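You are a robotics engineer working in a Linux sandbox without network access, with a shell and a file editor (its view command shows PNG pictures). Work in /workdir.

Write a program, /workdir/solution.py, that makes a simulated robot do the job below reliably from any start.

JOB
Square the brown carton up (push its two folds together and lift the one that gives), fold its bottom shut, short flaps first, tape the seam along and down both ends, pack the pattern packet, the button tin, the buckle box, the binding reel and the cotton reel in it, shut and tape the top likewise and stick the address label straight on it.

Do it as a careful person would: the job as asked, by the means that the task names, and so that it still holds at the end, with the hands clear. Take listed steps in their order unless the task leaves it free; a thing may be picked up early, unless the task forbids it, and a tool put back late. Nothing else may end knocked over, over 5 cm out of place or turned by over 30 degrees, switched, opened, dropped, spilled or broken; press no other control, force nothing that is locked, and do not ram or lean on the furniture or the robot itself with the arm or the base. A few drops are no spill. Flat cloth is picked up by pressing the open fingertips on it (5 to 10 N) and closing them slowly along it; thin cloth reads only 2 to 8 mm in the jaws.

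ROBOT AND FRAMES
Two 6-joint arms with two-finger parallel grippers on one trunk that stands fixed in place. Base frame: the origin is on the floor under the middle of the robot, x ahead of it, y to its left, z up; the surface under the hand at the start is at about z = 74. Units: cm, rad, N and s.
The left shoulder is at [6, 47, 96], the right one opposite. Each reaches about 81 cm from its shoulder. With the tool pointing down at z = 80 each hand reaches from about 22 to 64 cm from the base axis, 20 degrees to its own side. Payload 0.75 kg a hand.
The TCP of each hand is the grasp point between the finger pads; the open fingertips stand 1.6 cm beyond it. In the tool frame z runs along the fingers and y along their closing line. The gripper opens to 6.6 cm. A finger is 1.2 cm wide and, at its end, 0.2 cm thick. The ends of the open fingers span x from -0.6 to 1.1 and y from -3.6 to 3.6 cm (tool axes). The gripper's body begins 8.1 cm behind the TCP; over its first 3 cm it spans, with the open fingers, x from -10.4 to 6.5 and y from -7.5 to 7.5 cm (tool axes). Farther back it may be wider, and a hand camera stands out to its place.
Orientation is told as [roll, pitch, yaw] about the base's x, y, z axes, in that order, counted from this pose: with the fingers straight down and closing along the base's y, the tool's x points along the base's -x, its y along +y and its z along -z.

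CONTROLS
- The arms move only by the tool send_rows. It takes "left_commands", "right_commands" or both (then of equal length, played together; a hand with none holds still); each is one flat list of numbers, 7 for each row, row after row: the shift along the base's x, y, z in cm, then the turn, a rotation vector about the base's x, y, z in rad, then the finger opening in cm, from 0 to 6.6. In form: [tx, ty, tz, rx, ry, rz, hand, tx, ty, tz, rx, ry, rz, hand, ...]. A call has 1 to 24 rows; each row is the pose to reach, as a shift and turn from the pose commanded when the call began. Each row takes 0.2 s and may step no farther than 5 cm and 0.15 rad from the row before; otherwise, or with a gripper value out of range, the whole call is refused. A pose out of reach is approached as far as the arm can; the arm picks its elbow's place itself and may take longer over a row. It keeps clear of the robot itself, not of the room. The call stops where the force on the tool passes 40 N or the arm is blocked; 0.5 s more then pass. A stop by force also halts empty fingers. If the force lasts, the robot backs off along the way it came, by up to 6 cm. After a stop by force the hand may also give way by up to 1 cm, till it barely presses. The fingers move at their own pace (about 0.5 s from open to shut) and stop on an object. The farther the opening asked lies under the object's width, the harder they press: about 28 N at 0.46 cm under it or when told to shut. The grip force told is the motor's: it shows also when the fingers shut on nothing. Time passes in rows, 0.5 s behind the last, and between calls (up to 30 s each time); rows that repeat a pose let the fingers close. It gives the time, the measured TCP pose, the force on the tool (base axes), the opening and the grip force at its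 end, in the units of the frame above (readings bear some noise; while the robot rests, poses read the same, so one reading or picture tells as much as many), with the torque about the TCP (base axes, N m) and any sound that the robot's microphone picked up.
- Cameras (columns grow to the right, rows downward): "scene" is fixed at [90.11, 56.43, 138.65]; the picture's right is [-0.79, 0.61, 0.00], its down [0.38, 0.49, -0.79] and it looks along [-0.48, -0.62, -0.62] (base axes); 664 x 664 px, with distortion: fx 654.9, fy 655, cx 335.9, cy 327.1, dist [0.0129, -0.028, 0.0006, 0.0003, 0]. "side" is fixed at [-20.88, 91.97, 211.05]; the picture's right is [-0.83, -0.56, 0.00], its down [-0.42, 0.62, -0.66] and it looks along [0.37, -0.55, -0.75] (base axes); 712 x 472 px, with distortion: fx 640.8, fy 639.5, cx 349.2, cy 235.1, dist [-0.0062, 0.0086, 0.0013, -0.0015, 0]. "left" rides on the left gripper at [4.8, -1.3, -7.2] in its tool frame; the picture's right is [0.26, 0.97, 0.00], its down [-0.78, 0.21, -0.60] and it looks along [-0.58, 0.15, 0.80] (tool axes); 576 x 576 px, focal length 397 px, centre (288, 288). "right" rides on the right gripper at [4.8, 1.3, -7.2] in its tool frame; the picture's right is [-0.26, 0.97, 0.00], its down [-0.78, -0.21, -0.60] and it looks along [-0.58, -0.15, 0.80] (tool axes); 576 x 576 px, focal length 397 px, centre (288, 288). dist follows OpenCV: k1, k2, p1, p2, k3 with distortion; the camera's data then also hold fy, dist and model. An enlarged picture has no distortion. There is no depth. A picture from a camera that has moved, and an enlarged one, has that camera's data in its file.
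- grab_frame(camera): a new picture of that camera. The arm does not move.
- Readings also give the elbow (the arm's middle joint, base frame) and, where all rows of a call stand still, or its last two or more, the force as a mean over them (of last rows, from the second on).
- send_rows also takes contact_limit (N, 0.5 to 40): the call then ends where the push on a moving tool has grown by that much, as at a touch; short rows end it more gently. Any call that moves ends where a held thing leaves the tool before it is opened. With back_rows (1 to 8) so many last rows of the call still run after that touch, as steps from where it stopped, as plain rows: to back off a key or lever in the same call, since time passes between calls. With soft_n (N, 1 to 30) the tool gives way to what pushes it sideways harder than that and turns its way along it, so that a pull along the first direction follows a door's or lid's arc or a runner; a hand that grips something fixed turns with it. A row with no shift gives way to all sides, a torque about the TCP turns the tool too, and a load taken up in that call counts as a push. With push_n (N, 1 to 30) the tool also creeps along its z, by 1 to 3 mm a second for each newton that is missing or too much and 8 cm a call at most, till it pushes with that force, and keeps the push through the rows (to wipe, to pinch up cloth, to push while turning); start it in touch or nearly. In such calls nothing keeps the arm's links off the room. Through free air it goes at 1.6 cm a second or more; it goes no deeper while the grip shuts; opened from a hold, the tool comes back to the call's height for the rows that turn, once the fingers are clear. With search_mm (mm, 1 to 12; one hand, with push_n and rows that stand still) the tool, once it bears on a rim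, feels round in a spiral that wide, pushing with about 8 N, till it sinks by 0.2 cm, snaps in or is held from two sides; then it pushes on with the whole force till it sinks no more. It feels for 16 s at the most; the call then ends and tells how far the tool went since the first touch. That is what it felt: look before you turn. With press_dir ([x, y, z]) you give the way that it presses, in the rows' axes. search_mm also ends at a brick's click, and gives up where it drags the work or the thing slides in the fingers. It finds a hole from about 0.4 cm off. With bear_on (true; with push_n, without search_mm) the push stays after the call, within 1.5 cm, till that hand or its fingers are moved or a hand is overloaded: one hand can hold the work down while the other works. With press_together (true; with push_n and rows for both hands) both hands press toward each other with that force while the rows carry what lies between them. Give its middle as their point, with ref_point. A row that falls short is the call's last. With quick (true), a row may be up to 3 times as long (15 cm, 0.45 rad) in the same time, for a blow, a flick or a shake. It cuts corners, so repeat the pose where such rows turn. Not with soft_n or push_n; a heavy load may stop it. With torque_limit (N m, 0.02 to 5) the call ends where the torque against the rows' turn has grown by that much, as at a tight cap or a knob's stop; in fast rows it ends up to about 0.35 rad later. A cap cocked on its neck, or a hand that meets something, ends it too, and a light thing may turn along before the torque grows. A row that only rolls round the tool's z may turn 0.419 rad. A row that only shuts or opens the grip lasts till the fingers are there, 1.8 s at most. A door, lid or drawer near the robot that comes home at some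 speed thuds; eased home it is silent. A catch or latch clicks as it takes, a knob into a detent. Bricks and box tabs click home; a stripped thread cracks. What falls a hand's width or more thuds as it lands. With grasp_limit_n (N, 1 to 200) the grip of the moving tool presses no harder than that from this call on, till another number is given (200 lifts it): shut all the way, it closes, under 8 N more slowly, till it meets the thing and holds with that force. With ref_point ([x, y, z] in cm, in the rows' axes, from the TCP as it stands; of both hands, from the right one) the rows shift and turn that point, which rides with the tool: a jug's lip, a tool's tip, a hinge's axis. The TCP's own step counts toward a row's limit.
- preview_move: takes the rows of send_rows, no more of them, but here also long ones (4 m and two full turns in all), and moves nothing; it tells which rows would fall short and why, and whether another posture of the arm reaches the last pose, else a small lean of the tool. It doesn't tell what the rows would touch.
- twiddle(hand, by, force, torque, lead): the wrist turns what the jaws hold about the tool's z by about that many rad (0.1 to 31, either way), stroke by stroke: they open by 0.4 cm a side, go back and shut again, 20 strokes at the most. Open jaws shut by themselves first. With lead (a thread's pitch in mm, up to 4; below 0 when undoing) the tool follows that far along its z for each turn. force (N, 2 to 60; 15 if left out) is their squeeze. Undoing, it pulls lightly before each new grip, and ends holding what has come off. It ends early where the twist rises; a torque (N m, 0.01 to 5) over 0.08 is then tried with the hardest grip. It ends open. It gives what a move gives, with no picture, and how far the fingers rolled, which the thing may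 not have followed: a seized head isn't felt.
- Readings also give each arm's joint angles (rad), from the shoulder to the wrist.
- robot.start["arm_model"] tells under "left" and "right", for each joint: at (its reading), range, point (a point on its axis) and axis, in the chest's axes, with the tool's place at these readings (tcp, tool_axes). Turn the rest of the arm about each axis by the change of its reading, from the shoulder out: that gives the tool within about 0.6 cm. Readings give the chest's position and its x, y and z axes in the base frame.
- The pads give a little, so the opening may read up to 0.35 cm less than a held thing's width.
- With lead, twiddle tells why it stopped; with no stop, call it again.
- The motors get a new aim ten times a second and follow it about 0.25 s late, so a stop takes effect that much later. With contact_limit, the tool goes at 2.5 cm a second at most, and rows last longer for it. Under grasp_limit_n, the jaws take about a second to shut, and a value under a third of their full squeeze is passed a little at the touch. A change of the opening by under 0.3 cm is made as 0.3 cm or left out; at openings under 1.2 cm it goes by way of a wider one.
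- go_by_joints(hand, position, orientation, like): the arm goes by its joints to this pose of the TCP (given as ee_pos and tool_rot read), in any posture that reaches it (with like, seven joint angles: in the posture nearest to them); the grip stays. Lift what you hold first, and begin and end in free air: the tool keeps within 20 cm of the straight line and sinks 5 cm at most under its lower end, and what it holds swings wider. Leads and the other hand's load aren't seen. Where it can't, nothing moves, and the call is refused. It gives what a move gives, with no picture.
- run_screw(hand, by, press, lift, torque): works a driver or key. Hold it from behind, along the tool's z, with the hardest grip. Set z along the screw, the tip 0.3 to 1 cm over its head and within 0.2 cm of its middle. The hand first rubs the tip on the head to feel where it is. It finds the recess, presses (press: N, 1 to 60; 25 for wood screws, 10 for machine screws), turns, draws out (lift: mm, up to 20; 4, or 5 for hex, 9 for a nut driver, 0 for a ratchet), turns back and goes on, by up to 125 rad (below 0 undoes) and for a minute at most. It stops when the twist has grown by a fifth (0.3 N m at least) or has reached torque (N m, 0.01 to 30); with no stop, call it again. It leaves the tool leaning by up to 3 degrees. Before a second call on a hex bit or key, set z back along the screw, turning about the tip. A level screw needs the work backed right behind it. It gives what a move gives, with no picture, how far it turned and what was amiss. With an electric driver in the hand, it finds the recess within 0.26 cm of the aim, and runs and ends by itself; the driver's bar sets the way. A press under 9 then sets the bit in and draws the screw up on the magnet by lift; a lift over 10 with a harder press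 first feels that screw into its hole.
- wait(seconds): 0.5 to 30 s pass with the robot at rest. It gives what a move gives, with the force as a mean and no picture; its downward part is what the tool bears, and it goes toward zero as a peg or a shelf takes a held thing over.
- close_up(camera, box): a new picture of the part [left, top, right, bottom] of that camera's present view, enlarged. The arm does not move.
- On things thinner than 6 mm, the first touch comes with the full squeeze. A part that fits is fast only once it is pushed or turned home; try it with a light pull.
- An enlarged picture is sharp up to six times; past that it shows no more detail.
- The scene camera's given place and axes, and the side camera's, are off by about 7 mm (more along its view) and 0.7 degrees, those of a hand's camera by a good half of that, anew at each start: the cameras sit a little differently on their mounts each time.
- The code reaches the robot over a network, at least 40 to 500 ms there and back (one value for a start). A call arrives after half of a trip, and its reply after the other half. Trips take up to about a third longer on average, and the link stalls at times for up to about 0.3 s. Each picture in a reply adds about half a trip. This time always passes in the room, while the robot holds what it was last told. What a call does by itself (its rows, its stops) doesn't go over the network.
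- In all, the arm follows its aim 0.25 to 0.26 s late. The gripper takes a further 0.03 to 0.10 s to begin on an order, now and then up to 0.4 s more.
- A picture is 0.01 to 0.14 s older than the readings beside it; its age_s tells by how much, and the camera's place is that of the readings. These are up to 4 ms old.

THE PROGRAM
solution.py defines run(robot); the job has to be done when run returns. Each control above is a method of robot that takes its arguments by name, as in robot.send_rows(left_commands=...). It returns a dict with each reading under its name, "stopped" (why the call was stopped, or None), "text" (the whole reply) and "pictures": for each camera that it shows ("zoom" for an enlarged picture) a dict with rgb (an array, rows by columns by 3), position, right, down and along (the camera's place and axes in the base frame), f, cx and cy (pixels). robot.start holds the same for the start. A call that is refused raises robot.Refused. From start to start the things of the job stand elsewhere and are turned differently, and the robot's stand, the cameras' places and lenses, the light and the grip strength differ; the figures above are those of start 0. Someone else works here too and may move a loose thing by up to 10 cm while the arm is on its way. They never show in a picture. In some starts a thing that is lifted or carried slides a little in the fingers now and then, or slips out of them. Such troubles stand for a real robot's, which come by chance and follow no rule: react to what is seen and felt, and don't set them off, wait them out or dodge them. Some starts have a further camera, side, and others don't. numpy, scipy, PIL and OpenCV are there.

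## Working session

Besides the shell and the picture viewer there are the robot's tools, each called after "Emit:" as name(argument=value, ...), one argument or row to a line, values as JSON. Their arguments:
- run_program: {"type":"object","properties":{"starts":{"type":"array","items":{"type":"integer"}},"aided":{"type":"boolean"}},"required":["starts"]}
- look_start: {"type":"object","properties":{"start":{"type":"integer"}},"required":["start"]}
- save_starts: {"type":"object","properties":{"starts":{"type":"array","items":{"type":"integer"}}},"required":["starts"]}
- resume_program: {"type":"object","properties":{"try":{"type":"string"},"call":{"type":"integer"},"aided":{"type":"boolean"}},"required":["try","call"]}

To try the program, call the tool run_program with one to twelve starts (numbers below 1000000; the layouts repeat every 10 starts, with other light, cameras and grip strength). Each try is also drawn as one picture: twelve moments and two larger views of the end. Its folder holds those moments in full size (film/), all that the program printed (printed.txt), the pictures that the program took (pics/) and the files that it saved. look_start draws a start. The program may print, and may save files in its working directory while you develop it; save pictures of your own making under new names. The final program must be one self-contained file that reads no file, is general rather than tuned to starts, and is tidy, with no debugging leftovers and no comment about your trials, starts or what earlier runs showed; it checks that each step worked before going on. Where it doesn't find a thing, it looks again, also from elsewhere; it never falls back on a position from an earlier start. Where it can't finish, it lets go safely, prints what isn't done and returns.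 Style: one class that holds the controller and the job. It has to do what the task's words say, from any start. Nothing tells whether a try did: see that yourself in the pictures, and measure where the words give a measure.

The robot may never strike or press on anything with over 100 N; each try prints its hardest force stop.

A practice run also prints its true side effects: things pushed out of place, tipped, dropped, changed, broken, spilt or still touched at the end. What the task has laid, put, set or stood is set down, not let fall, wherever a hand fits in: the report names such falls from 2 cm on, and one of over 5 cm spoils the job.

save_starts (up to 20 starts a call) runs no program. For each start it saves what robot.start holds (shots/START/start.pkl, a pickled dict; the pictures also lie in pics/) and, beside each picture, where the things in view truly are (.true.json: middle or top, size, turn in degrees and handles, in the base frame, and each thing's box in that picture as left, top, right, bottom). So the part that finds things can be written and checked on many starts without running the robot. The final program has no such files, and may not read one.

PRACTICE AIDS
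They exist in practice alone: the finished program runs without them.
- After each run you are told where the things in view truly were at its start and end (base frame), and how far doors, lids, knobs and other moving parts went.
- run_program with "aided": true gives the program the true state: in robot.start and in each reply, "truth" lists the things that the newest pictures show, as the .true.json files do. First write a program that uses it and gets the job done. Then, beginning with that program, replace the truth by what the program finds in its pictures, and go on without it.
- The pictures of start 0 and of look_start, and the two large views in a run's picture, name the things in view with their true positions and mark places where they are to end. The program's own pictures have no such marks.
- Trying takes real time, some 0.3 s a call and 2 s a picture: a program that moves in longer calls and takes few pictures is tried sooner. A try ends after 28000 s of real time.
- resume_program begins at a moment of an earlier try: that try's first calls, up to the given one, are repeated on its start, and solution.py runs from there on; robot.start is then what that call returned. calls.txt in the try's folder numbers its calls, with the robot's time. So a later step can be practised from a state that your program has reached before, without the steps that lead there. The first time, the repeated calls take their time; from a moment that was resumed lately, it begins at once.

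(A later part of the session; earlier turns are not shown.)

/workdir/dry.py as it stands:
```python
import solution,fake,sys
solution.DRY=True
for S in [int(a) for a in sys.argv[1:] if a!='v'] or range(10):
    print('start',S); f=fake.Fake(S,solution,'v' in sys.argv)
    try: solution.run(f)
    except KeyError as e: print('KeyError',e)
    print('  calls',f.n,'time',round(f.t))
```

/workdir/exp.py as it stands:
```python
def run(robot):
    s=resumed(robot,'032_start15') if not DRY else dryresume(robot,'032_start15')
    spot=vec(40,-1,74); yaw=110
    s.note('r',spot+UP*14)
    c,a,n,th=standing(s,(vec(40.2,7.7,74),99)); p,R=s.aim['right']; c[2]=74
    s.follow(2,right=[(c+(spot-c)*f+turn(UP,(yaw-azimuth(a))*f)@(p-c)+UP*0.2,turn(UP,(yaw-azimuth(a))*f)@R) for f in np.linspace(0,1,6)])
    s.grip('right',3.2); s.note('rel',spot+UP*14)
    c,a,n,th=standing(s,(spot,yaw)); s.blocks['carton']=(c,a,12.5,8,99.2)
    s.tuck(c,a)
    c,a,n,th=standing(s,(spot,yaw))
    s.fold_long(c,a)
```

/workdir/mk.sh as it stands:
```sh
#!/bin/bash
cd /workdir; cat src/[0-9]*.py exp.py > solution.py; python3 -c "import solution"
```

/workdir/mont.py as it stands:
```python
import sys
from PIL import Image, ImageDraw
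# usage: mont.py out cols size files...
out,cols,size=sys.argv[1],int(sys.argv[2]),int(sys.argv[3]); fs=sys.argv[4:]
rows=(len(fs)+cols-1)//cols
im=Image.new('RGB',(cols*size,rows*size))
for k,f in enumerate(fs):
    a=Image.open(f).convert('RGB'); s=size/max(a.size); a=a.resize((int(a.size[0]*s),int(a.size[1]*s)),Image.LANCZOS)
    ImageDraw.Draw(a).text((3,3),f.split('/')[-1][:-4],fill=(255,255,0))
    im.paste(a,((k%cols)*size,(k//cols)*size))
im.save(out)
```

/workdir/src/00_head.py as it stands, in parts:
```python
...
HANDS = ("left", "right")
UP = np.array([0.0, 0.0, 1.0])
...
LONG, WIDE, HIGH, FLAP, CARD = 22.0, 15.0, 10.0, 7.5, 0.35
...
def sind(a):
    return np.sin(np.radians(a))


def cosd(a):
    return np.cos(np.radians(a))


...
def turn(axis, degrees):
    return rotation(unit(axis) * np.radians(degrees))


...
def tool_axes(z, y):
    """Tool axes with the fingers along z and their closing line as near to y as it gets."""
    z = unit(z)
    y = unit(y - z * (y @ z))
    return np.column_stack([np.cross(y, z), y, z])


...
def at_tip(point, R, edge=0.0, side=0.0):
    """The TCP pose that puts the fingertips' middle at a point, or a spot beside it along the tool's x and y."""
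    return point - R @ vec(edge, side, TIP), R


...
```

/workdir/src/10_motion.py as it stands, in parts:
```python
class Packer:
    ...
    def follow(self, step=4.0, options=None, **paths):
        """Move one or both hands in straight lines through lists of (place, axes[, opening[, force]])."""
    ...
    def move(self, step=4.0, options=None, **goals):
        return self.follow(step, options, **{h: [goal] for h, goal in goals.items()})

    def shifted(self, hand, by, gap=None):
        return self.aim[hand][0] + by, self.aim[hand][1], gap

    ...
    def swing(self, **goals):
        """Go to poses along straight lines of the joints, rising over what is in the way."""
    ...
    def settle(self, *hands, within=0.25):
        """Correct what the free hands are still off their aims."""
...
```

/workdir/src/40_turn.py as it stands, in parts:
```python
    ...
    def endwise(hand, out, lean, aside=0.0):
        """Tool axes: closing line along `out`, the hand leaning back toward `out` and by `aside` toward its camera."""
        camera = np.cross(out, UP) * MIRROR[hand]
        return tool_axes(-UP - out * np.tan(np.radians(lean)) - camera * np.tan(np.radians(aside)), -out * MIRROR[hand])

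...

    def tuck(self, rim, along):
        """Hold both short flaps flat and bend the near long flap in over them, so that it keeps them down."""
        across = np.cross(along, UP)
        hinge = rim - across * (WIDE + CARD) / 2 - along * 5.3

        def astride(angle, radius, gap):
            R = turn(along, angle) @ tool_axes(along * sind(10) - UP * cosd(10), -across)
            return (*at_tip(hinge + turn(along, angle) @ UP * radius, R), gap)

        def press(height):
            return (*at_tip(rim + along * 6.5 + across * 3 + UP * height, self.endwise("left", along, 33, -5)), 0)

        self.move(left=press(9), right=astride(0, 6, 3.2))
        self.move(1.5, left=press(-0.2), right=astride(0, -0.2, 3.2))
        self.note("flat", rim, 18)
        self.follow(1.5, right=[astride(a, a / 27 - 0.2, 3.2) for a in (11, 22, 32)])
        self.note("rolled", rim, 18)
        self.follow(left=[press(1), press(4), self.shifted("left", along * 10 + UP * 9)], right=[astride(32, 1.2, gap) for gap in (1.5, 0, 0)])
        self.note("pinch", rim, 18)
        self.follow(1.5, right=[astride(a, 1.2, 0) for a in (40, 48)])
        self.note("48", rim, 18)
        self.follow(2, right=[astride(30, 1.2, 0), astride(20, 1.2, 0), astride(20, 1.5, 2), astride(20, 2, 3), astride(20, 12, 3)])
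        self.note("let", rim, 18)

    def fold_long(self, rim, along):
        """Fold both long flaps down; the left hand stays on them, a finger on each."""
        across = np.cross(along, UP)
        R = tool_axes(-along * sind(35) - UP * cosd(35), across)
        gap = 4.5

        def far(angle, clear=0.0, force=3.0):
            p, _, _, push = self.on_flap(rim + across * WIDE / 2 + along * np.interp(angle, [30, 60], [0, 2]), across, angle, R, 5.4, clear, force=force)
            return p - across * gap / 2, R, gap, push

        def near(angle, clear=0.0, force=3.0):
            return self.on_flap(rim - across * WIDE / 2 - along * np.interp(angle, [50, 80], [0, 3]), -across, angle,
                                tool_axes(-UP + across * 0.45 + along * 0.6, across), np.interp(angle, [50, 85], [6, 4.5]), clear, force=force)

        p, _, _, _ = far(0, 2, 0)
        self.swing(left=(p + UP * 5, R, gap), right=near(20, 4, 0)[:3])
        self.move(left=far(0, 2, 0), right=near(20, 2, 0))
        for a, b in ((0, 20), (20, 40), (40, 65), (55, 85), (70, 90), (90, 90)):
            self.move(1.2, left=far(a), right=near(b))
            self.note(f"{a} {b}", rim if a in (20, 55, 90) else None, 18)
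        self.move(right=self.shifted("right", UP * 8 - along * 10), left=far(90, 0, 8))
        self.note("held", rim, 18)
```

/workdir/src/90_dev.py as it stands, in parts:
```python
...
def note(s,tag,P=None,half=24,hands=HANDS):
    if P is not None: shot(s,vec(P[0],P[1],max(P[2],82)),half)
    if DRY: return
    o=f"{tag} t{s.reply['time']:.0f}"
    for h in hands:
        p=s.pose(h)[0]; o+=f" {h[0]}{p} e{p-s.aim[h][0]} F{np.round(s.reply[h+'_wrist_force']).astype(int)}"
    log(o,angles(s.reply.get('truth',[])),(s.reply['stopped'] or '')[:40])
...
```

```bash
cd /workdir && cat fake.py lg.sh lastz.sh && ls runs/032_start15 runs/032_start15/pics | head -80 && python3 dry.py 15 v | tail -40
```

```text
# kinematic stand-in for the robot: reports reach, joint margins and wrist singularity for each call
import numpy as np, pickle, json, glob, sys
from scipy.spatial.transform import Rotation
class Fake:
    class Refused(Exception): pass
    def __init__(s,S,mod,verbose=False,start=None):
        s.m=mod; s.v=verbose; s.start=start or pickle.load(open(f'/workdir/shots/{S}/start.pkl','rb')); s.r=dict(s.start); s.n=0; s.t=0
        T={}
        for f in glob.glob(f'/workdir/shots/{S}/pics/*.true.json'):
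            for t in json.load(open(f))['things']: T[t['name']]=t
        s.start['truth']=s.r['truth']=list(T.values())
        s.q={h:np.delete(np.array(s.r[h+'_joint angles']),2) for h in mod.HANDS}; s.c={h:mod.forward(h,s.q[h]) for h in s.q}; s.trace=[]
    def send_rows(s,**k):
        m=s.m; s.n+=1; bad=''; n=0; tr={}
        for h in m.HANDS:
            if h+'_commands' not in k: continue
            rows=np.array(k[h+'_commands']).reshape(-1,7); n=len(rows); p0,R0=s.c[h]; W=[];Q=[];J=[]; pp,RR=p0,R0; tr[h]=[]
            for r in rows:
                p,R=p0+r[:3],m.rotation(r[3:6])@R0
                assert np.linalg.norm(p-pp)<5 and np.linalg.norm(m.rotvec(R@RR.T))<0.15; pp,RR=p,R
                q=m.nearest_posture(h,p,R,s.q[h]); J.append(np.abs(q-s.q[h]).max()); s.q[h]=q; W.append(m.stretch(h,p,R)); Q.append(q); tr[h].append((p,R,r[6]))
            s.c[h]=(p,R); Q=np.array(Q); rm=min(m.room(q) for q in Q); sg=np.abs(Q[:,4]).min()
            if s.v or max(W)>59.3 or rm<0.05 or sg<0.3 or max(J)>0.3: bad+=f' {h[0]}: w{max(W):.1f} room{rm:.2f} q4 {sg:.2f} jump{max(J):.2f} q={np.round(q,2).tolist()}'
            s.r[h+'_ee_pos']=list(p); s.r[h+'_tool_rot']=list(Rotation.from_matrix(R@np.diag([-1.,1,-1])).as_euler('xyz')); s.r[h+'_joint angles']=list(np.insert(q,2,0)); s.r[h+'_finger_gap']=r[6]
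        s.trace.append(tr); s.t+=n*0.2+0.8; s.r['time']=s.t; s.r['stopped']=None; s.r['text']=''
        if bad:
            f=sys._getframe()
            while f.f_code.co_name in('send_rows','send','drive','follow','move','swing','settle','grip'): f=f.f_back
            print(f'  call {s.n} {f.f_code.co_name}:{f.f_lineno}',bad)
        return dict(s.r)
    def close_up(s,**k): return dict(s.r)
    def grab_frame(s,**k): return dict(s.r,pictures=s.start['pictures'])
    def wait(s,**k): return dict(s.r)
#!/bin/bash
# logs of the newest run
n=$(ls runs | tail -1 | cut -d_ -f1); for d in runs/${n}_*; do echo "# $d"; sed 's/  */ /g; s/\[ /[/g; s/ \]/]/g' $d/log.txt; grep -A8 Traceback $d/printed.txt; done
#!/bin/bash
# lastz.sh count cols size [run]
d=${4:-$(ls -d runs/* | tail -1)}; python3 mont.py v/m.png $2 $3 $(ls $d/pics/*.png | grep -v _scene | tail -$1)
runs/032_start15:
calls.txt
film
film.png
log.txt
pics
printed.txt
rec.pkl
solution.py

runs/032_start15/pics:
000_left.json
000_left.png
000_right.json
000_right.png
000_scene.json
000_scene.png
000_side.json
000_side.png
017_zoom.json
017_zoom.png
024_zoom.json
024_zoom.png
026_zoom.json
026_zoom.png
030_zoom.json
030_zoom.png
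035_zoom.json
035_zoom.png
039_zoom.json
039_zoom.png
042_zoom.json
042_zoom.png
044_zoom.json
044_zoom.png
047_zoom.json
047_zoom.png
050_zoom.json
050_zoom.png
055_zoom.json
055_zoom.png
060_zoom.json
060_zoom.png
063_zoom.json
063_zoom.png
065_zoom.json
065_zoom.png
067_zoom.json
067_zoom.png
start 15
  call 1 run:550  r: w55.7 room0.62 q4 1.15 jump0.07 q=[0.84, 0.34, 1.44, 0.43, 1.17, -1.25]
  call 2 run:551  r: w49.4 room0.88 q4 1.17 jump0.00 q=[0.84, 0.34, 1.44, 0.43, 1.17, -1.25]
  call 3 tuck:438  l: w49.3 room0.96 q4 0.96 jump0.09 q=[0.74, 0.26, 1.44, 0.39, 0.96, 0.97] r: w51.6 room0.81 q4 1.22 jump0.08 q=[0.87, 0.33, 1.3, 0.15, 1.38, -1.07]
  call 4 tuck:439  l: w48.4 room0.87 q4 0.71 jump0.05 q=[0.74, 0.35, 1.64, 0.51, 0.71, 0.8] r: w50.9 room0.83 q4 1.20 jump0.04 q=[0.87, 0.39, 1.46, 0.17, 1.2, -1.12]
  call 5 tuck:441  r: w58.5 room0.23 q4 1.33 jump0.15 q=[0.76, 0.84, 0.73, 0.42, 1.97, -1.02]
  call 6 tuck:443  l: w47.2 room0.91 q4 0.75 jump0.12 q=[0.6, -0.03, 1.83, 0.49, 0.93, 0.76] r: w58.6 room0.21 q4 1.98 jump0.02 q=[0.75, 0.85, 0.71, 0.42, 1.98, -1.02]
  call 7 tuck:445  r: w60.5 room0.01 q4 2.09 jump0.20 q=[0.72, 1.13, 0.3, 0.65, 2.18, -0.81]
  call 8 tuck:447  r: w60.5 room0.02 q4 1.69 jump0.26 q=[0.76, 0.86, 0.3, 0.37, 2.18, -0.94]
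  call 9 fold_long:465  l: w54.8 room0.76 q4 0.93 jump0.06 q=[0.73, 0.47, 1.08, 0.32, 1.05, -0.46] r: w60.5 room0.05 q4 0.81 jump0.13 q=[0.95, 0.09, 1.66, 0.29, 0.81, 1.95]
  call 10 fold_long:465  l: w55.6 room0.72 q4 1.05 jump0.05 q=[0.75, 0.51, 1.02, 0.31, 1.06, -0.56] r: w43.9 room0.95 q4 0.65 jump0.13 q=[0.96, 0.08, 1.8, 0.31, 0.65, 2.1]
  call 11 fold_long:466  l: w54.4 room0.70 q4 0.90 jump0.10 q=[0.75, 0.52, 1.18, 0.35, 0.9, -0.63] r: w43.6 room0.98 q4 0.66 jump0.04 q=[0.93, 0.13, 1.73, 0.34, 0.66, 2.05]
  call 12 fold_long:468  l: w53.0 room0.75 q4 0.87 jump0.04 q=[0.8, 0.46, 1.24, 0.33, 0.87, -0.58] r: w44.7 room1.03 q4 0.66 jump0.03 q=[0.89, 0.19, 1.68, 0.36, 0.67, 2.01]
  call 13 fold_long:468  l: w52.2 room0.77 q4 0.84 jump0.03 q=[0.84, 0.44, 1.29, 0.32, 0.84, -0.55] r: w45.7 room0.97 q4 0.67 jump0.03 q=[0.87, 0.25, 1.63, 0.38, 0.67, 1.97]
  call 14 fold_long:468  l: w51.3 room0.80 q4 0.78 jump0.03 q=[0.86, 0.41, 1.38, 0.31, 0.78, -0.54] r: w45.2 room0.93 q4 0.62 jump0.04 q=[0.83, 0.29, 1.67, 0.45, 0.62, 1.87]
  call 15 fold_long:468  l: w49.5 room0.83 q4 0.72 jump0.05 q=[0.87, 0.37, 1.47, 0.32, 0.72, -0.55] r: w44.1 room0.94 q4 0.58 jump0.05 q=[0.8, 0.28, 1.75, 0.52, 0.58, 1.77]
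  call 16 fold_long:468  l: w48.3 room0.85 q4 0.68 jump0.03 q=[0.88, 0.37, 1.52, 0.33, 0.68, -0.56] r: w43.3 room0.93 q4 0.57 jump0.01 q=[0.8, 0.29, 1.75, 0.53, 0.57, 1.76]
  call 17 fold_long:468  l: w47.4 room0.82 q4 0.62 jump0.03 q=[0.88, 0.4, 1.56, 0.34, 0.62, -0.58] r: w43.2 room0.93 q4 0.57 jump0.00 q=[0.8, 0.29, 1.75, 0.53, 0.57, 1.76]
  call 18 fold_long:470  l: w47.1 room0.80 q4 0.62 jump0.01 q=[0.88, 0.42, 1.57, 0.34, 0.62, -0.58] r: w43.8 room1.00 q4 0.64 jump0.08 q=[0.56, 0.07, 1.73, 0.55, 0.86, 1.62]
  calls 18 time 33
```

```bash
cd /workdir && cat runs/032_start15/log.txt | cut -c1-220; cat runs/033_start15/log.txt | cut -c1-220; cat old/exp032.py
```

```text
lifted t11 l[37.2 29.  75.8] e[-0.1  0.1  0. ] F[ 9 18 -5] r[ 37.7 -10.   80.3] e[0.4 0.4 1. ] F[ -3 -25   1] th=20 B[f0 b0 l0] T[f0 b0 l0] C=[37.5, 16.4, 74.2] y-91 t0 
free t26 l[37.1 25.6 83. ] e[-0.1 -0.  -0.1] F[ 5 -2 -6] r[ 37.1 -17.5  92.1] e[-0.2 -0.1 -0.1] F[ 6  4 -1] th=67 B[f0 l0] T[b0 l0 r-0] C=[37.4, 7.9, 74.2] y-90 t0 
pinched t36 l[27.6  2.1 93.2] e[ 0.   0.  -0.1] F[ 0 -1 -6] r[ 34.  -26.1 104.1] e[-0.  -0.1  0.1] F[-1  0 -4] th=67 B[f0 b-5 l0] T[f3 b0 r-0] C=[34.7, 7.8, 76.6] y-92 t13 
up t40 l[47.3  1.6 99.2] e[0.4 0.3 1.1] F[-10  10   3] r[ 34.  -26.1 104.2] e[-0.  -0.1  0.2] F[-1  1 -3] th=68 B[f0 b2 l0 r-0] T[b1] C=[31.8, 5.9, 87.5] y-78 t90 
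rel t43 l[ 44.7   4.  103.1] e[0.3 0.1 0. ] F[ 12 -10   3] r[ 34.  -26.1 104.2] e[ 0.  -0.1  0.2] F[ 2  2 -1] th=68 B[f0 b1 l0 r0] T[b1] C=[31.8, 6.4, 86.6] y-79 t90 
anch t47 l[31.6  8.1 96.2] e[ 0.   0.1 -0.3] F[2 0 4] r[ 34.  -26.1 104.2] e[ 0.  -0.1  0.2] F[ 1  1 -1] th=68 B[f-1 b1 l0 r0] T[f1] C=[31.8, 6.4, 86.6] y-79 t90 
30 t52 l[31.5  8.1 96.2] e[-0.1  0.1 -0.3] F[-1  4  2] r[35.5 -2.  98.2] e[-0.1 -0.1 -0.1] F[ -8 -12  -1] th=90 B[f-1 b1 l0 r27] T[f1] C=[31.7, 6.4, 86.6] y-79 t90 
90 t55 l[32.1  8.5 96.2] e[ 0.5  0.5 -0.3] F[1 2 1] r[40.8  2.6 92.9] e[-1.1  0.7 -0.2] F[5 9 6] th=87 B[f-3 b-2 l0 r89] T[r-0] C=[32.4, 6.8, 86.6] y-77 t90 
over t57 l[32.   8.3 96.2] e[ 0.4  0.4 -0.3] F[1 2 1] r[41.5  1.2 89.3] e[-0.6  0.6  0.2] F[ 3 12  8] th=87 B[f-3 b-1 l0 r127] T[b1 r-0] C=[32.3, 6.6, 86.6] y-78 t90 
let t60 l[31.8  8.2 96.2] e[ 0.2  0.3 -0.3] F[0 3 2] r[ 40.   -3.9 103.7] e[ 0.1 -0.2 -0.1] F[ 0  0 -4] th=87 B[f-2 b-1 l0 r72] T[f1] C=[32.1, 6.5, 86.6] y-79 t89 
rel t62 l[ 29.4  19.6 102.3] e[-0.  -0.1 -0.2] F[ 5 -5  2] r[ 40.   -3.9 103.8] e[ 0.1 -0.2  0.1] F[ 0  0 -4] th=87 B[f-1 b-1 l0 r66] T[l0] C=[32.3, 6.6, 86.6] y-79 t90 
anch t68 l[ 29.3  19.8 102.3] e[-0.2  0.  -0.2] F[ 4 -4  1] r[32.5  5.2 96.3] e[-0.   0.  -0.2] F[1 2 4] th=87 B[f2 b-1 l0 r66] T[f1] C=[32.2, 6.6, 86.6] y-80 t90 
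30 t74 l[32.8 16.  98.2] e[ 0.1  0.3 -0. ] F[-6 10  0] r[32.6  5.1 96.3] e[ 0.  -0.1 -0.2] F[2 0 6] th=87 B[f1 b-1 l30 r66] T[f0] C=[32.3, 6.5, 86.6] y-80 t90 
90 t77 l[39.9 14.1 93.3] e[ 0.  -0.2  0.3] F[ 4 -3  6] r[33.3  4.8 96.3] e[ 0.8 -0.3 -0.2] F[ 3 -1  3] th=92 B[f1 b-1 l89 r66] T[l0] C=[33.1, 6.3, 86.6] y-83 t90 
over t79 l[39.9 15.4 89.6] e[ 0.2 -0.2  0.5] F[ 2 -7 13] r[32.9  5.  96.3] e[ 0.3 -0.2 -0.2] F[1 1 3] th=92 B[f1 b-1 l128 r66] T[b0 l0] C=[32.7, 6.4, 86.6] y-81 t90 
let t82 l[ 36.   18.7 103.7] e[-0.  -0.1 -0.1] F[ 0 -1 -4] r[32.9  5.  96.3] e[ 0.3 -0.1 -0.2] F[2 0 3] th=88 B[f1 b-1 l79 r66] T[f3] C=[32.6, 6.5, 86.6] y-81 t90 
r t82 l[ 36.   18.7 103.7] e[-0.1 -0.1 -0.1] F[ 0 -1 -4] r[32.9  5.  96.3] e[ 0.3 -0.1 -0.2] F[2 0 4] th=88 B[f1 b-1 l79 r66] T[f3] C=[32.6, 6.5, 86.6] y-81 t90 
rel t89 l[ 33.9  28.8 105.6] e[-0.2 -0.  -0.1] F[ 4 -2  0] r[ 38.8 -12.3 102.6] e[ 0.1 -0.1 -0.1] F[ 0 -1 -3] th=87 B[f-0 b-1 l68 r66] T[f1] C=[36.2, -8.0, 86.6] y-39 t90 
5 t96 l[46.8  5.8 97.8] e[ 1.1  1.  -1.1] F[18 -2  2] r[36.  -9.  99.1] e[ 0.  -0.3 -0.2] F[-10 -13  -2] th=90 B[f7 b6 l68 r66] T[b1] C=[37.2, -8.8, 86.7] y-36 t90 
12 t97 l[47.2  6.1 97.7] e[ 1.9  2.  -1.2] F[ 4 11 -1] r[36.4 -8.6 98.9] e[-0.1 -0.5 -0.2] F[-12 -16  -1] th=90 B[f7 b6 l68 r66] T[b1] C=[37.4, -8.5, 87.1] y-36 t92 
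20 t98 l[48.   6.5 97.7] e[ 3.1  3.1 -1. ] F[ 0 16  1] r[36.9 -8.1 98.5] e[-0.1 -0.6 -0.5] F[-15 -19   1] th=90 B[f7 b6 l68 r66] T[b2] C=[37.7, -8.1, 87.4] y-36 t93 
30 t99 l[48.8  6.8 97.1] e[ 4.5  4.3 -1.3] F[ 5 17  2] r[37.4 -7.6 97.7] e[-0.3 -1.  -0.8] F[-18 -22   2] th=90 B[f7 b6 l68 r66] T[f1] C=[38.1, -7.6, 87.7] y-36 t94 
def run(robot):
    S=which(robot); s=Packer(robot)
    fold,left=flat_truth(s)
    s.square_up(fold,left,139)
    c,a,t,th=box_truth(s) if not DRY else (vec(37.3,5,81.6),vec(0,1,0),vec(1,0,0),74)
    spot=vec(39.5,0,74); yaw=100
    s.stand_up(c,unit(a*vec(1,1,0)),th,spot,yaw)
    s.grip('left',5); s.move(left=s.shifted('left',UP*5+heading(yaw)*3-heading(yaw-90)*2)); s.note('rel',spot+UP*14)
    def front():
        c,a,n,th=standing(s,(spot,yaw)); return c-(n*sind(th)-a*cosd(th))*7.5,a,n
    for hand,other,g in (('right','left',-1),('left','right',1)):
        f,a,n=front()
        s.anchor(other,f-n*0.2,a,5); s.note('anch',spot+UP*14)
        f,a,n=front()
        s.fold_short(hand,f+a*11*g+n*7.5-UP*0.4,a*g,-5.8,135)
        if g<0:
            s.grip(other,4); s.move(**{other:s.shifted(other,UP*6-a*g*12)}); s.note('rel',spot+UP*14)
```

```bash
cd /workdir && python3 mont.py v/m.png 3 400 runs/032_start15/pics/0{35,47,55,63,65,67}_zoom.png
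```

```text
(no output)
```

View /workdir/v/m.png

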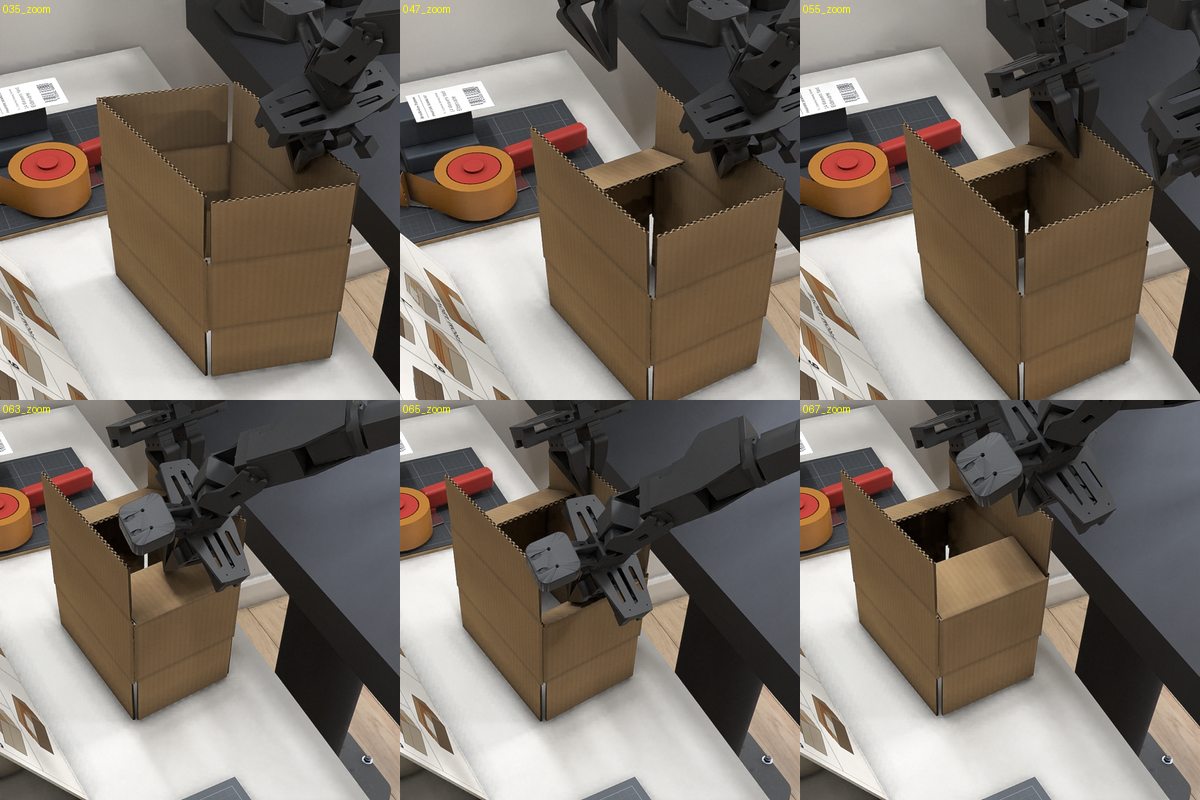

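```bash
cd /workdir && python3 - <<'E'
s=open('src/40_turn.py').read()
a=s.index('    def tuck('); b=s.index('    def fold_long(')
s=s[:a]+'''    def tuck(self, rim, along):
        """Hold both short flaps flat and bend the near long flap in over them, so that it keeps them down."""
        across = np.cross(along, UP)
        hinge = rim - across * (WIDE + CARD) / 2 + along * 5.3

        def astride(angle, radius, gap):
            R = turn(along, angle) @ tool_axes(-along * sind(10) - UP * cosd(10), across)
            return (*at_tip(hinge + turn(along, angle) @ UP * radius, R), gap)

        def press(height):
            return (*at_tip(rim - along * 6.5 + across * 3 + UP * height, self.endwise("right", -along, 33, -5)), 0)

        self.swing(right=press(9), left=astride(0, 10, 3.2))
        self.settle(*HANDS)
        self.move(1.5, right=press(-0.2), left=astride(0, -0.2, 3.2))
        self.note("flat", rim, 18)
        self.follow(1.5, left=[astride(a, a / 27 - 0.2, 3.2) for a in (11, 22, 32)])
        self.note("rolled", rim, 18)
        self.follow(right=[press(1), press(4), self.shifted("right", -along * 10 + UP * 9)], left=[astride(32, 1.2, gap) for gap in (1.5, 0, 0)])
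        self.note("pinch", rim, 18)
        self.follow(1.5, left=[astride(a, 1.2, 0) for a in (40, 48)])
        self.note("48", rim, 18)
        self.follow(2, left=[astride(30, 1.2, 0), astride(20, 1.2, 0), astride(20, 1.5, 2), astride(20, 2, 3), astride(20, 12, 3)])
        self.note("let", rim, 18)

'''+s[b:]
open('src/40_turn.py','w').write(s)
E
sed -i "s/s.grip('right',3.2); s.note('rel',spot+UP\*14)/s.grip('right',3.2); s.move(right=s.shifted('right',UP*6-heading(yaw)*3)); s.note('rel',spot+UP*14)/" exp.py; ./mk.sh; python3 dry.py 15 v
```

```text
start 15
  call 1 run:551  r: w55.7 room0.62 q4 1.15 jump0.07 q=[0.84, 0.34, 1.44, 0.43, 1.17, -1.25]
  call 2 run:552  r: w49.4 room0.88 q4 1.17 jump0.00 q=[0.84, 0.34, 1.44, 0.43, 1.17, -1.25]
  call 3 run:552  r: w51.0 room0.86 q4 1.25 jump0.09 q=[0.78, 0.26, 1.34, 0.41, 1.34, -1.23]
  call 4 tuck:438  l: w55.5 room0.72 q4 1.15 jump0.07 q=[1.06, 0.44, 1.02, 0.03, 1.48, -0.17] r: w59.5 room0.50 q4 1.36 jump0.13 q=[0.6, 0.68, 0.72, 0.58, 1.62, 0.33]
  call 5 tuck:439  l: w55.0 room0.75 q4 1.45 jump0.04 q=[1.06, 0.43, 1.06, 0.03, 1.45, -0.17] r: w58.1 room0.55 q4 1.58 jump0.05 q=[0.6, 0.67, 0.77, 0.58, 1.58, 0.3]
  call 6 tuck:440  l: w54.1 room0.75 q4 1.13 jump0.07 q=[1.06, 0.47, 1.35, 0.03, 1.13, -0.18] r: w57.7 room0.50 q4 1.34 jump0.05 q=[0.6, 0.73, 1.03, 0.6, 1.34, 0.15]
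  call 7 tuck:442  l: w53.5 room0.61 q4 1.17 jump0.11 q=[0.82, 0.61, 1.18, 0.6, 1.41, -0.47]
  call 8 tuck:444  l: w53.6 room0.61 q4 1.42 jump0.01 q=[0.82, 0.61, 1.17, 0.6, 1.42, -0.46] r: w56.8 room0.53 q4 1.37 jump0.07 q=[0.41, 0.59, 0.91, 0.58, 1.62, 0.11]
  call 9 tuck:446  l: w54.6 room0.49 q4 1.46 jump0.06 q=[0.74, 0.73, 1.09, 0.83, 1.57, -0.52]
  call 10 tuck:448  l: w57.7 room0.52 q4 1.31 jump0.09 q=[0.83, 0.58, 0.81, 0.4, 1.68, -0.3]
  call 11 fold_long:466  l: w57.4 room0.57 q4 1.02 jump0.05 q=[0.73, 0.47, 1.07, 0.32, 1.02, -0.58] r: w56.1 room0.64 q4 0.62 jump0.16 q=[0.96, 0.09, 1.82, 0.33, 0.62, 2.08]
  call 12 fold_long:467  l: w54.0 room0.70 q4 0.88 jump0.08 q=[0.73, 0.52, 1.2, 0.36, 0.88, -0.64] r: w43.1 room1.00 q4 0.62 jump0.04 q=[0.93, 0.15, 1.76, 0.36, 0.63, 2.03]
  call 13 fold_long:469  l: w52.6 room0.75 q4 0.85 jump0.04 q=[0.8, 0.46, 1.26, 0.34, 0.85, -0.6] r: w44.3 room1.01 q4 0.63 jump0.03 q=[0.89, 0.21, 1.7, 0.38, 0.63, 1.99]
  call 14 fold_long:469  l: w51.8 room0.77 q4 0.81 jump0.03 q=[0.83, 0.44, 1.31, 0.33, 0.81, -0.56] r: w45.3 room0.95 q4 0.63 jump0.03 q=[0.87, 0.27, 1.65, 0.4, 0.64, 1.95]
  call 15 fold_long:469  l: w50.9 room0.79 q4 0.76 jump0.03 q=[0.86, 0.41, 1.4, 0.32, 0.76, -0.55] r: w44.9 room0.92 q4 0.59 jump0.04 q=[0.83, 0.31, 1.69, 0.47, 0.59, 1.84]
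  call 16 fold_long:469  l: w49.1 room0.83 q4 0.70 jump0.04 q=[0.87, 0.38, 1.49, 0.34, 0.7, -0.57] r: w43.8 room0.92 q4 0.55 jump0.05 q=[0.8, 0.3, 1.76, 0.54, 0.55, 1.74]
  call 17 fold_long:469  l: w47.9 room0.85 q4 0.65 jump0.03 q=[0.87, 0.37, 1.54, 0.34, 0.65, -0.58] r: w43.0 room0.91 q4 0.54 jump0.01 q=[0.8, 0.31, 1.76, 0.55, 0.54, 1.73]
  call 18 fold_long:469  l: w47.1 room0.81 q4 0.60 jump0.03 q=[0.87, 0.41, 1.58, 0.36, 0.6, -0.59] r: w43.0 room0.91 q4 0.54 jump0.00 q=[0.8, 0.31, 1.76, 0.55, 0.54, 1.73]
  call 19 fold_long:471  l: w46.7 room0.80 q4 0.60 jump0.01 q=[0.87, 0.43, 1.59, 0.36, 0.6, -0.59] r: w43.2 room0.98 q4 0.61 jump0.08 q=[0.57, 0.08, 1.75, 0.56, 0.83, 1.6]
  calls 19 time 35
```

```bash
cd /workdir && sed -i 's/spot=vec(40,-1,74); yaw=110/spot=vec(39,-3,74); yaw=107/' exp.py && ./mk.sh && python3 dry.py 15
```

```text
start 15
  calls 19 time 35
```

Emit:
resume_program(
  try="032_start15",
  call=54,
  aided=true,
)

```text
start 15: the program ran to its end; ended at 118 s after 30 calls; force stops 1, the hardest at 44 N; side effects: kit carton back bottom is still touched; picture: runs/034_start15/film.png
truly, at the start (base frame, cm): brown carton middle [37.2, 15.5, 74.2], turned -90.0 degrees; pattern packet middle [43.7, 44.4, 75.9], turned 98.0 degrees; brown carton inside top [32.7, 15.5, 81.8], turned -90.0 degrees; button tin middle [53.2, 40.4, 76.1], turned 94.0 degrees; buckle box middle [52.6, 49.4, 76.0], turned 86.0 degrees; binding reel middle [61.7, 41.0, 76.0], turned 94.0 degrees; cotton reel middle [61.2, 50.0, 77.4], turned 94.0 degrees; address label middle [51.3, -39.7, 82.4], turned -91.0 degrees; brown carton back wall middle [37.1, 0.5, 75.1], turned to 178.0 degrees (shut 90.0, open 0.0); brown carton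 back bottom flap middle [28.2, 0.5, 75.1], turned to 0.0 degrees (shut 90.0, open 0.0); brown carton back top flap middle [46.0, 0.4, 75.1], turned to 0.0 degrees (shut 90.0, open 0.0); brown carton front bottom flap middle [28.3, 15.5, 74.2], turned to 0.0 degrees (shut 90.0, open 0.0); brown carton left wall middle [37.2, 19.0, 74.8], turned to 2.0 degrees (shut 90.0, open 0.0); brown carton front top flap middle [46.1, 15.4, 74.2], turned to 0.0 degrees (shut 90.0, open 0.0); brown carton left bottom flap middle [28.7, 19.0, 74.8], turned to 0.0 degrees (shut 90.0, open 0.0); brown carton left top flap middle [45.7, 18.9, 74.8], turned to 0.0 degrees (shut 90.0, open 0.0)
truly, at the end (base frame, cm): brown carton middle [26.8, -9.4, 86.6], turned -57.0 degrees; pattern packet middle [43.7, 44.4, 75.9], turned 98.0 degrees; brown carton inside top [33.3, -5.2, 91.1], turned -57.0 degrees; button tin middle [53.2, 40.4, 76.1], turned 94.0 degrees; buckle box middle [52.6, 49.4, 76.0], turned 86.0 degrees; binding reel middle [61.7, 41.0, 76.0], turned 94.0 degrees; cotton reel middle [61.2, 50.0, 77.4], turned 94.0 degrees; address label middle [51.3, -39.7, 82.4], turned -91.0 degrees; brown carton back bottom flap middle [40.1, -1.1, 95.5], turned to -4.1 degrees (shut 90.0, open 0.0); brown carton back wall middle [39.9, -1.3, 86.6], turned to 91.1 degrees (shut 90.0, open 0.0); brown carton left bottom flap middle [29.3, 0.9, 92.0], turned to 79.1 degrees (shut 90.0, open 0.0); brown carton right bottom flap middle [37.6, -11.8, 92.9], turned to 66.1 degrees (shut 90.0, open 0.0); brown carton left wall middle [27.3, 4.1, 86.6], turned to 88.9 degrees (shut 90.0, open 0.0); brown carton front bottom flap middle [27.3, -9.1, 95.5], turned to 8.9 degrees (shut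 90.0, open 0.0); brown carton right wall middle [39.4, -14.7, 86.6], turned to 88.9 degrees (shut 90.0, open 0.0); brown carton back top flap middle [40.2, -1.1, 77.8], turned to -5.5 degrees (shut 90.0, open 0.0)
truly, parts that move: brown carton back wall turns from 90 (shut) to 0 (open) degrees: 178 at the start, 91.1 to 178 on the way, 91.1 at the end; brown carton back bottom flap turns from 90 (shut) to 0 (open) degrees: 0 at the start, -4.1 to 4.4 on the way, -4.1 at the end; brown carton back top flap turns from 90 (shut) to 0 (open) degrees: 0 at the start, -5.5 to 1 on the way, -5.5 at the end; brown carton front bottom flap turns from 90 (shut) to 0 (open) degrees: 0 at the start, 0 to 26.8 on the way, 8.9 at the end; brown carton left wall turns from 90 (shut) to 0 (open) degrees: 2 at the start, 2 to 88.9 on the way, 88.9 at the end; brown carton front top flap turns from 90 (shut) to 0 (open) degrees: 0 at the start, -0.1 to 3.1 on the way, -0.1 at the end; brown carton left bottom flap turns from 90 (shut) to 0 (open) degrees: 0 at the start, 0 to 91.5 on the way, 79.1 at the end; brown carton left top flap turns from 90 (shut) to 0 (open) degrees: 0 at the start, 0 to 0 on the way, 0 at the end
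```

```bash
cd /workdir; ./lg.sh | cut -c1-220; ./lastz.sh 12 4 330
```

```text
# runs/034_start15
r t82 l[36. 18.7 103.7] e[-0.1 -0.1 -0.1] F[0 -1 -4] r[32.9 5. 96.3] e[0.3 -0.1 -0.2] F[2 0 4] th=88 B[f1 b-1 l79 r66] T[f3] C=[32.6, 6.5, 86.6] y-81 t90 
rel t88 l[36.1 18.7 103.9] e[0. -0.1 0.1] F[1 0 -3] r[32.7 -9.4 102.6] e[0. -0.2 -0.1] F[-1 0 -4] th=88 B[f1 b-1 l68 r66] T[f1] C=[30.9, -4.9, 86.6] y-72 t90 
flat t93 l[29.4 0. 93.3] e[-0. -0.1 0.2] F[1 -1 4] r[43.6 -8.9 93.1] e[0.1 -0. 0.3] F[2 1 4] th=88 B[f1 b-1 l88 r81] T[r-0] C=[30.9, -4.9, 86.6] y-72 t90 
rolled t95 l[30.3 0.1 94.4] e[-0.4 -0.4 0.5] F[-6 6 2] r[43.6 -9. 92.9] e[0.1 -0. 0.1] F[2 2 4] th=87 B[f8 b-1 l92 r84] T[r-0] C=[30.9, -4.8, 86.6] y-73 t90 
pinch t97 l[30.6 0.3 94.5] e[-0.2 -0.3 0.4] F[-6 6 1] r[46.8 -18.7 101.8] e[0.2 -0.3 -0.1] F[0 1 -4] th=87 B[f22 b-1 l88 r77] T[f0] C=[30.8, -4.9, 86.9] y-72 t91 
48 t99 l[32.3 0.7 95.9] e[0.9 -0. 2.3] F[-3 3 17] r[46.8 -18.7 101.8] e[0.2 -0.3 0.] F[0 0 -4] th=87 B[f27 b-2 l88 r78] T[f0] C=[31.9, -4.7, 88.3] y-70 t96 
let t102 l[33.8 1.5 104.5] e[-0. -0.1 0.] F[-8 11 -5] r[46.8 -18.7 102.] e[0.2 -0.3 0.1] F[6 3 -3] th=88 B[f10 b-1 l87 r66] T[r-0] C=[30.9, -4.7, 86.6] y-72 t90 
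0 20 t108 l[44.1 0.5 98.] e[0.8 0.6 -0.4] F[15 -6 -1] r[32. -5.2 98.9] e[-0.5 0.1 0.1] F[-11 -10 3] th=88 B[f12 b1 l87 r66] T[f-0 b0] C=[31.4, -4.3, 86.6] y-72 t90 
20 40 t109 l[44.6 1.6 97.9] e[3.1 2.2 -0.3] F[18 -2 0] r[32.4 -4. 98.] e[-1.9 0.7 0.2] F[-17 -11 8] th=88 B[f12 b1 l88 r66] T[b1] C=[32.0, -3.4, 86.6] y-71 t90 
40 65 t110 l[44.6 2.5 97.8] e[4.8 3. 0.5] F[25 -5 3] r[32.6 -3.8 98.] e[-3.1 2.1 2.4] F[-16 -7 24] th=88 B[f12 b2 l87 r66] T[b1] C=[32.2, -3.1, 86.6] y-68 t90 
55 85 t112 l[44.1 3.3 97.7] e[5.6 3.2 1.3] F[28 -7 6] r[32.5 -3.8 97.9] e[-3.5 3.5 4.2] F[-14 2 33] th=89 B[f9 b4 l80 r66] T[b0] C=[32.4, -3.0, 86.6] y-66 t90 
 !! stopped in row 2 (right hand): the force on the tool passed its limit at 44 N (the reading
70 90 t113 l[44.3 3.7 97.7] e[-0.1 -0. 0.] F[-2 4 -1] r[32.6 -3.7 97.9] e[-0. -0. -0.] F[-1 0 0] th=89 B[f9 b4 l80 r67] T[b0] C=[32.5, -3.0, 86.6] y-66 t90 stopped in row 2 (right hand): the force
 !! stopped in row 8 (left hand): the arm was blocked; the commanded pose is now the measured 
90 90 t116 l[44.4 4. 95.7] e[0. 0.1 0.] F[0 0 0] r[32.5 -3.7 97.9] e[-0. -0. -0.] F[-1 0 3] th=89 B[f9 b4 l80 r66] T[b-0] C=[32.4, -3.0, 86.6] y-66 t90 stopped in row 8 (left hand): the arm wa
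held t118 l[37.9 0.2 94.2] e[0.6 0.2 0.8] F[0 2 18] r[35.6 -13.3 105.9] e[0.1 -0.1 -0.1] F[0 -1 -5] th=89 B[f9 b-4 l79 r66] T[b-6] C=[26.8, -9.4, 86.6] y-57 t90 
```

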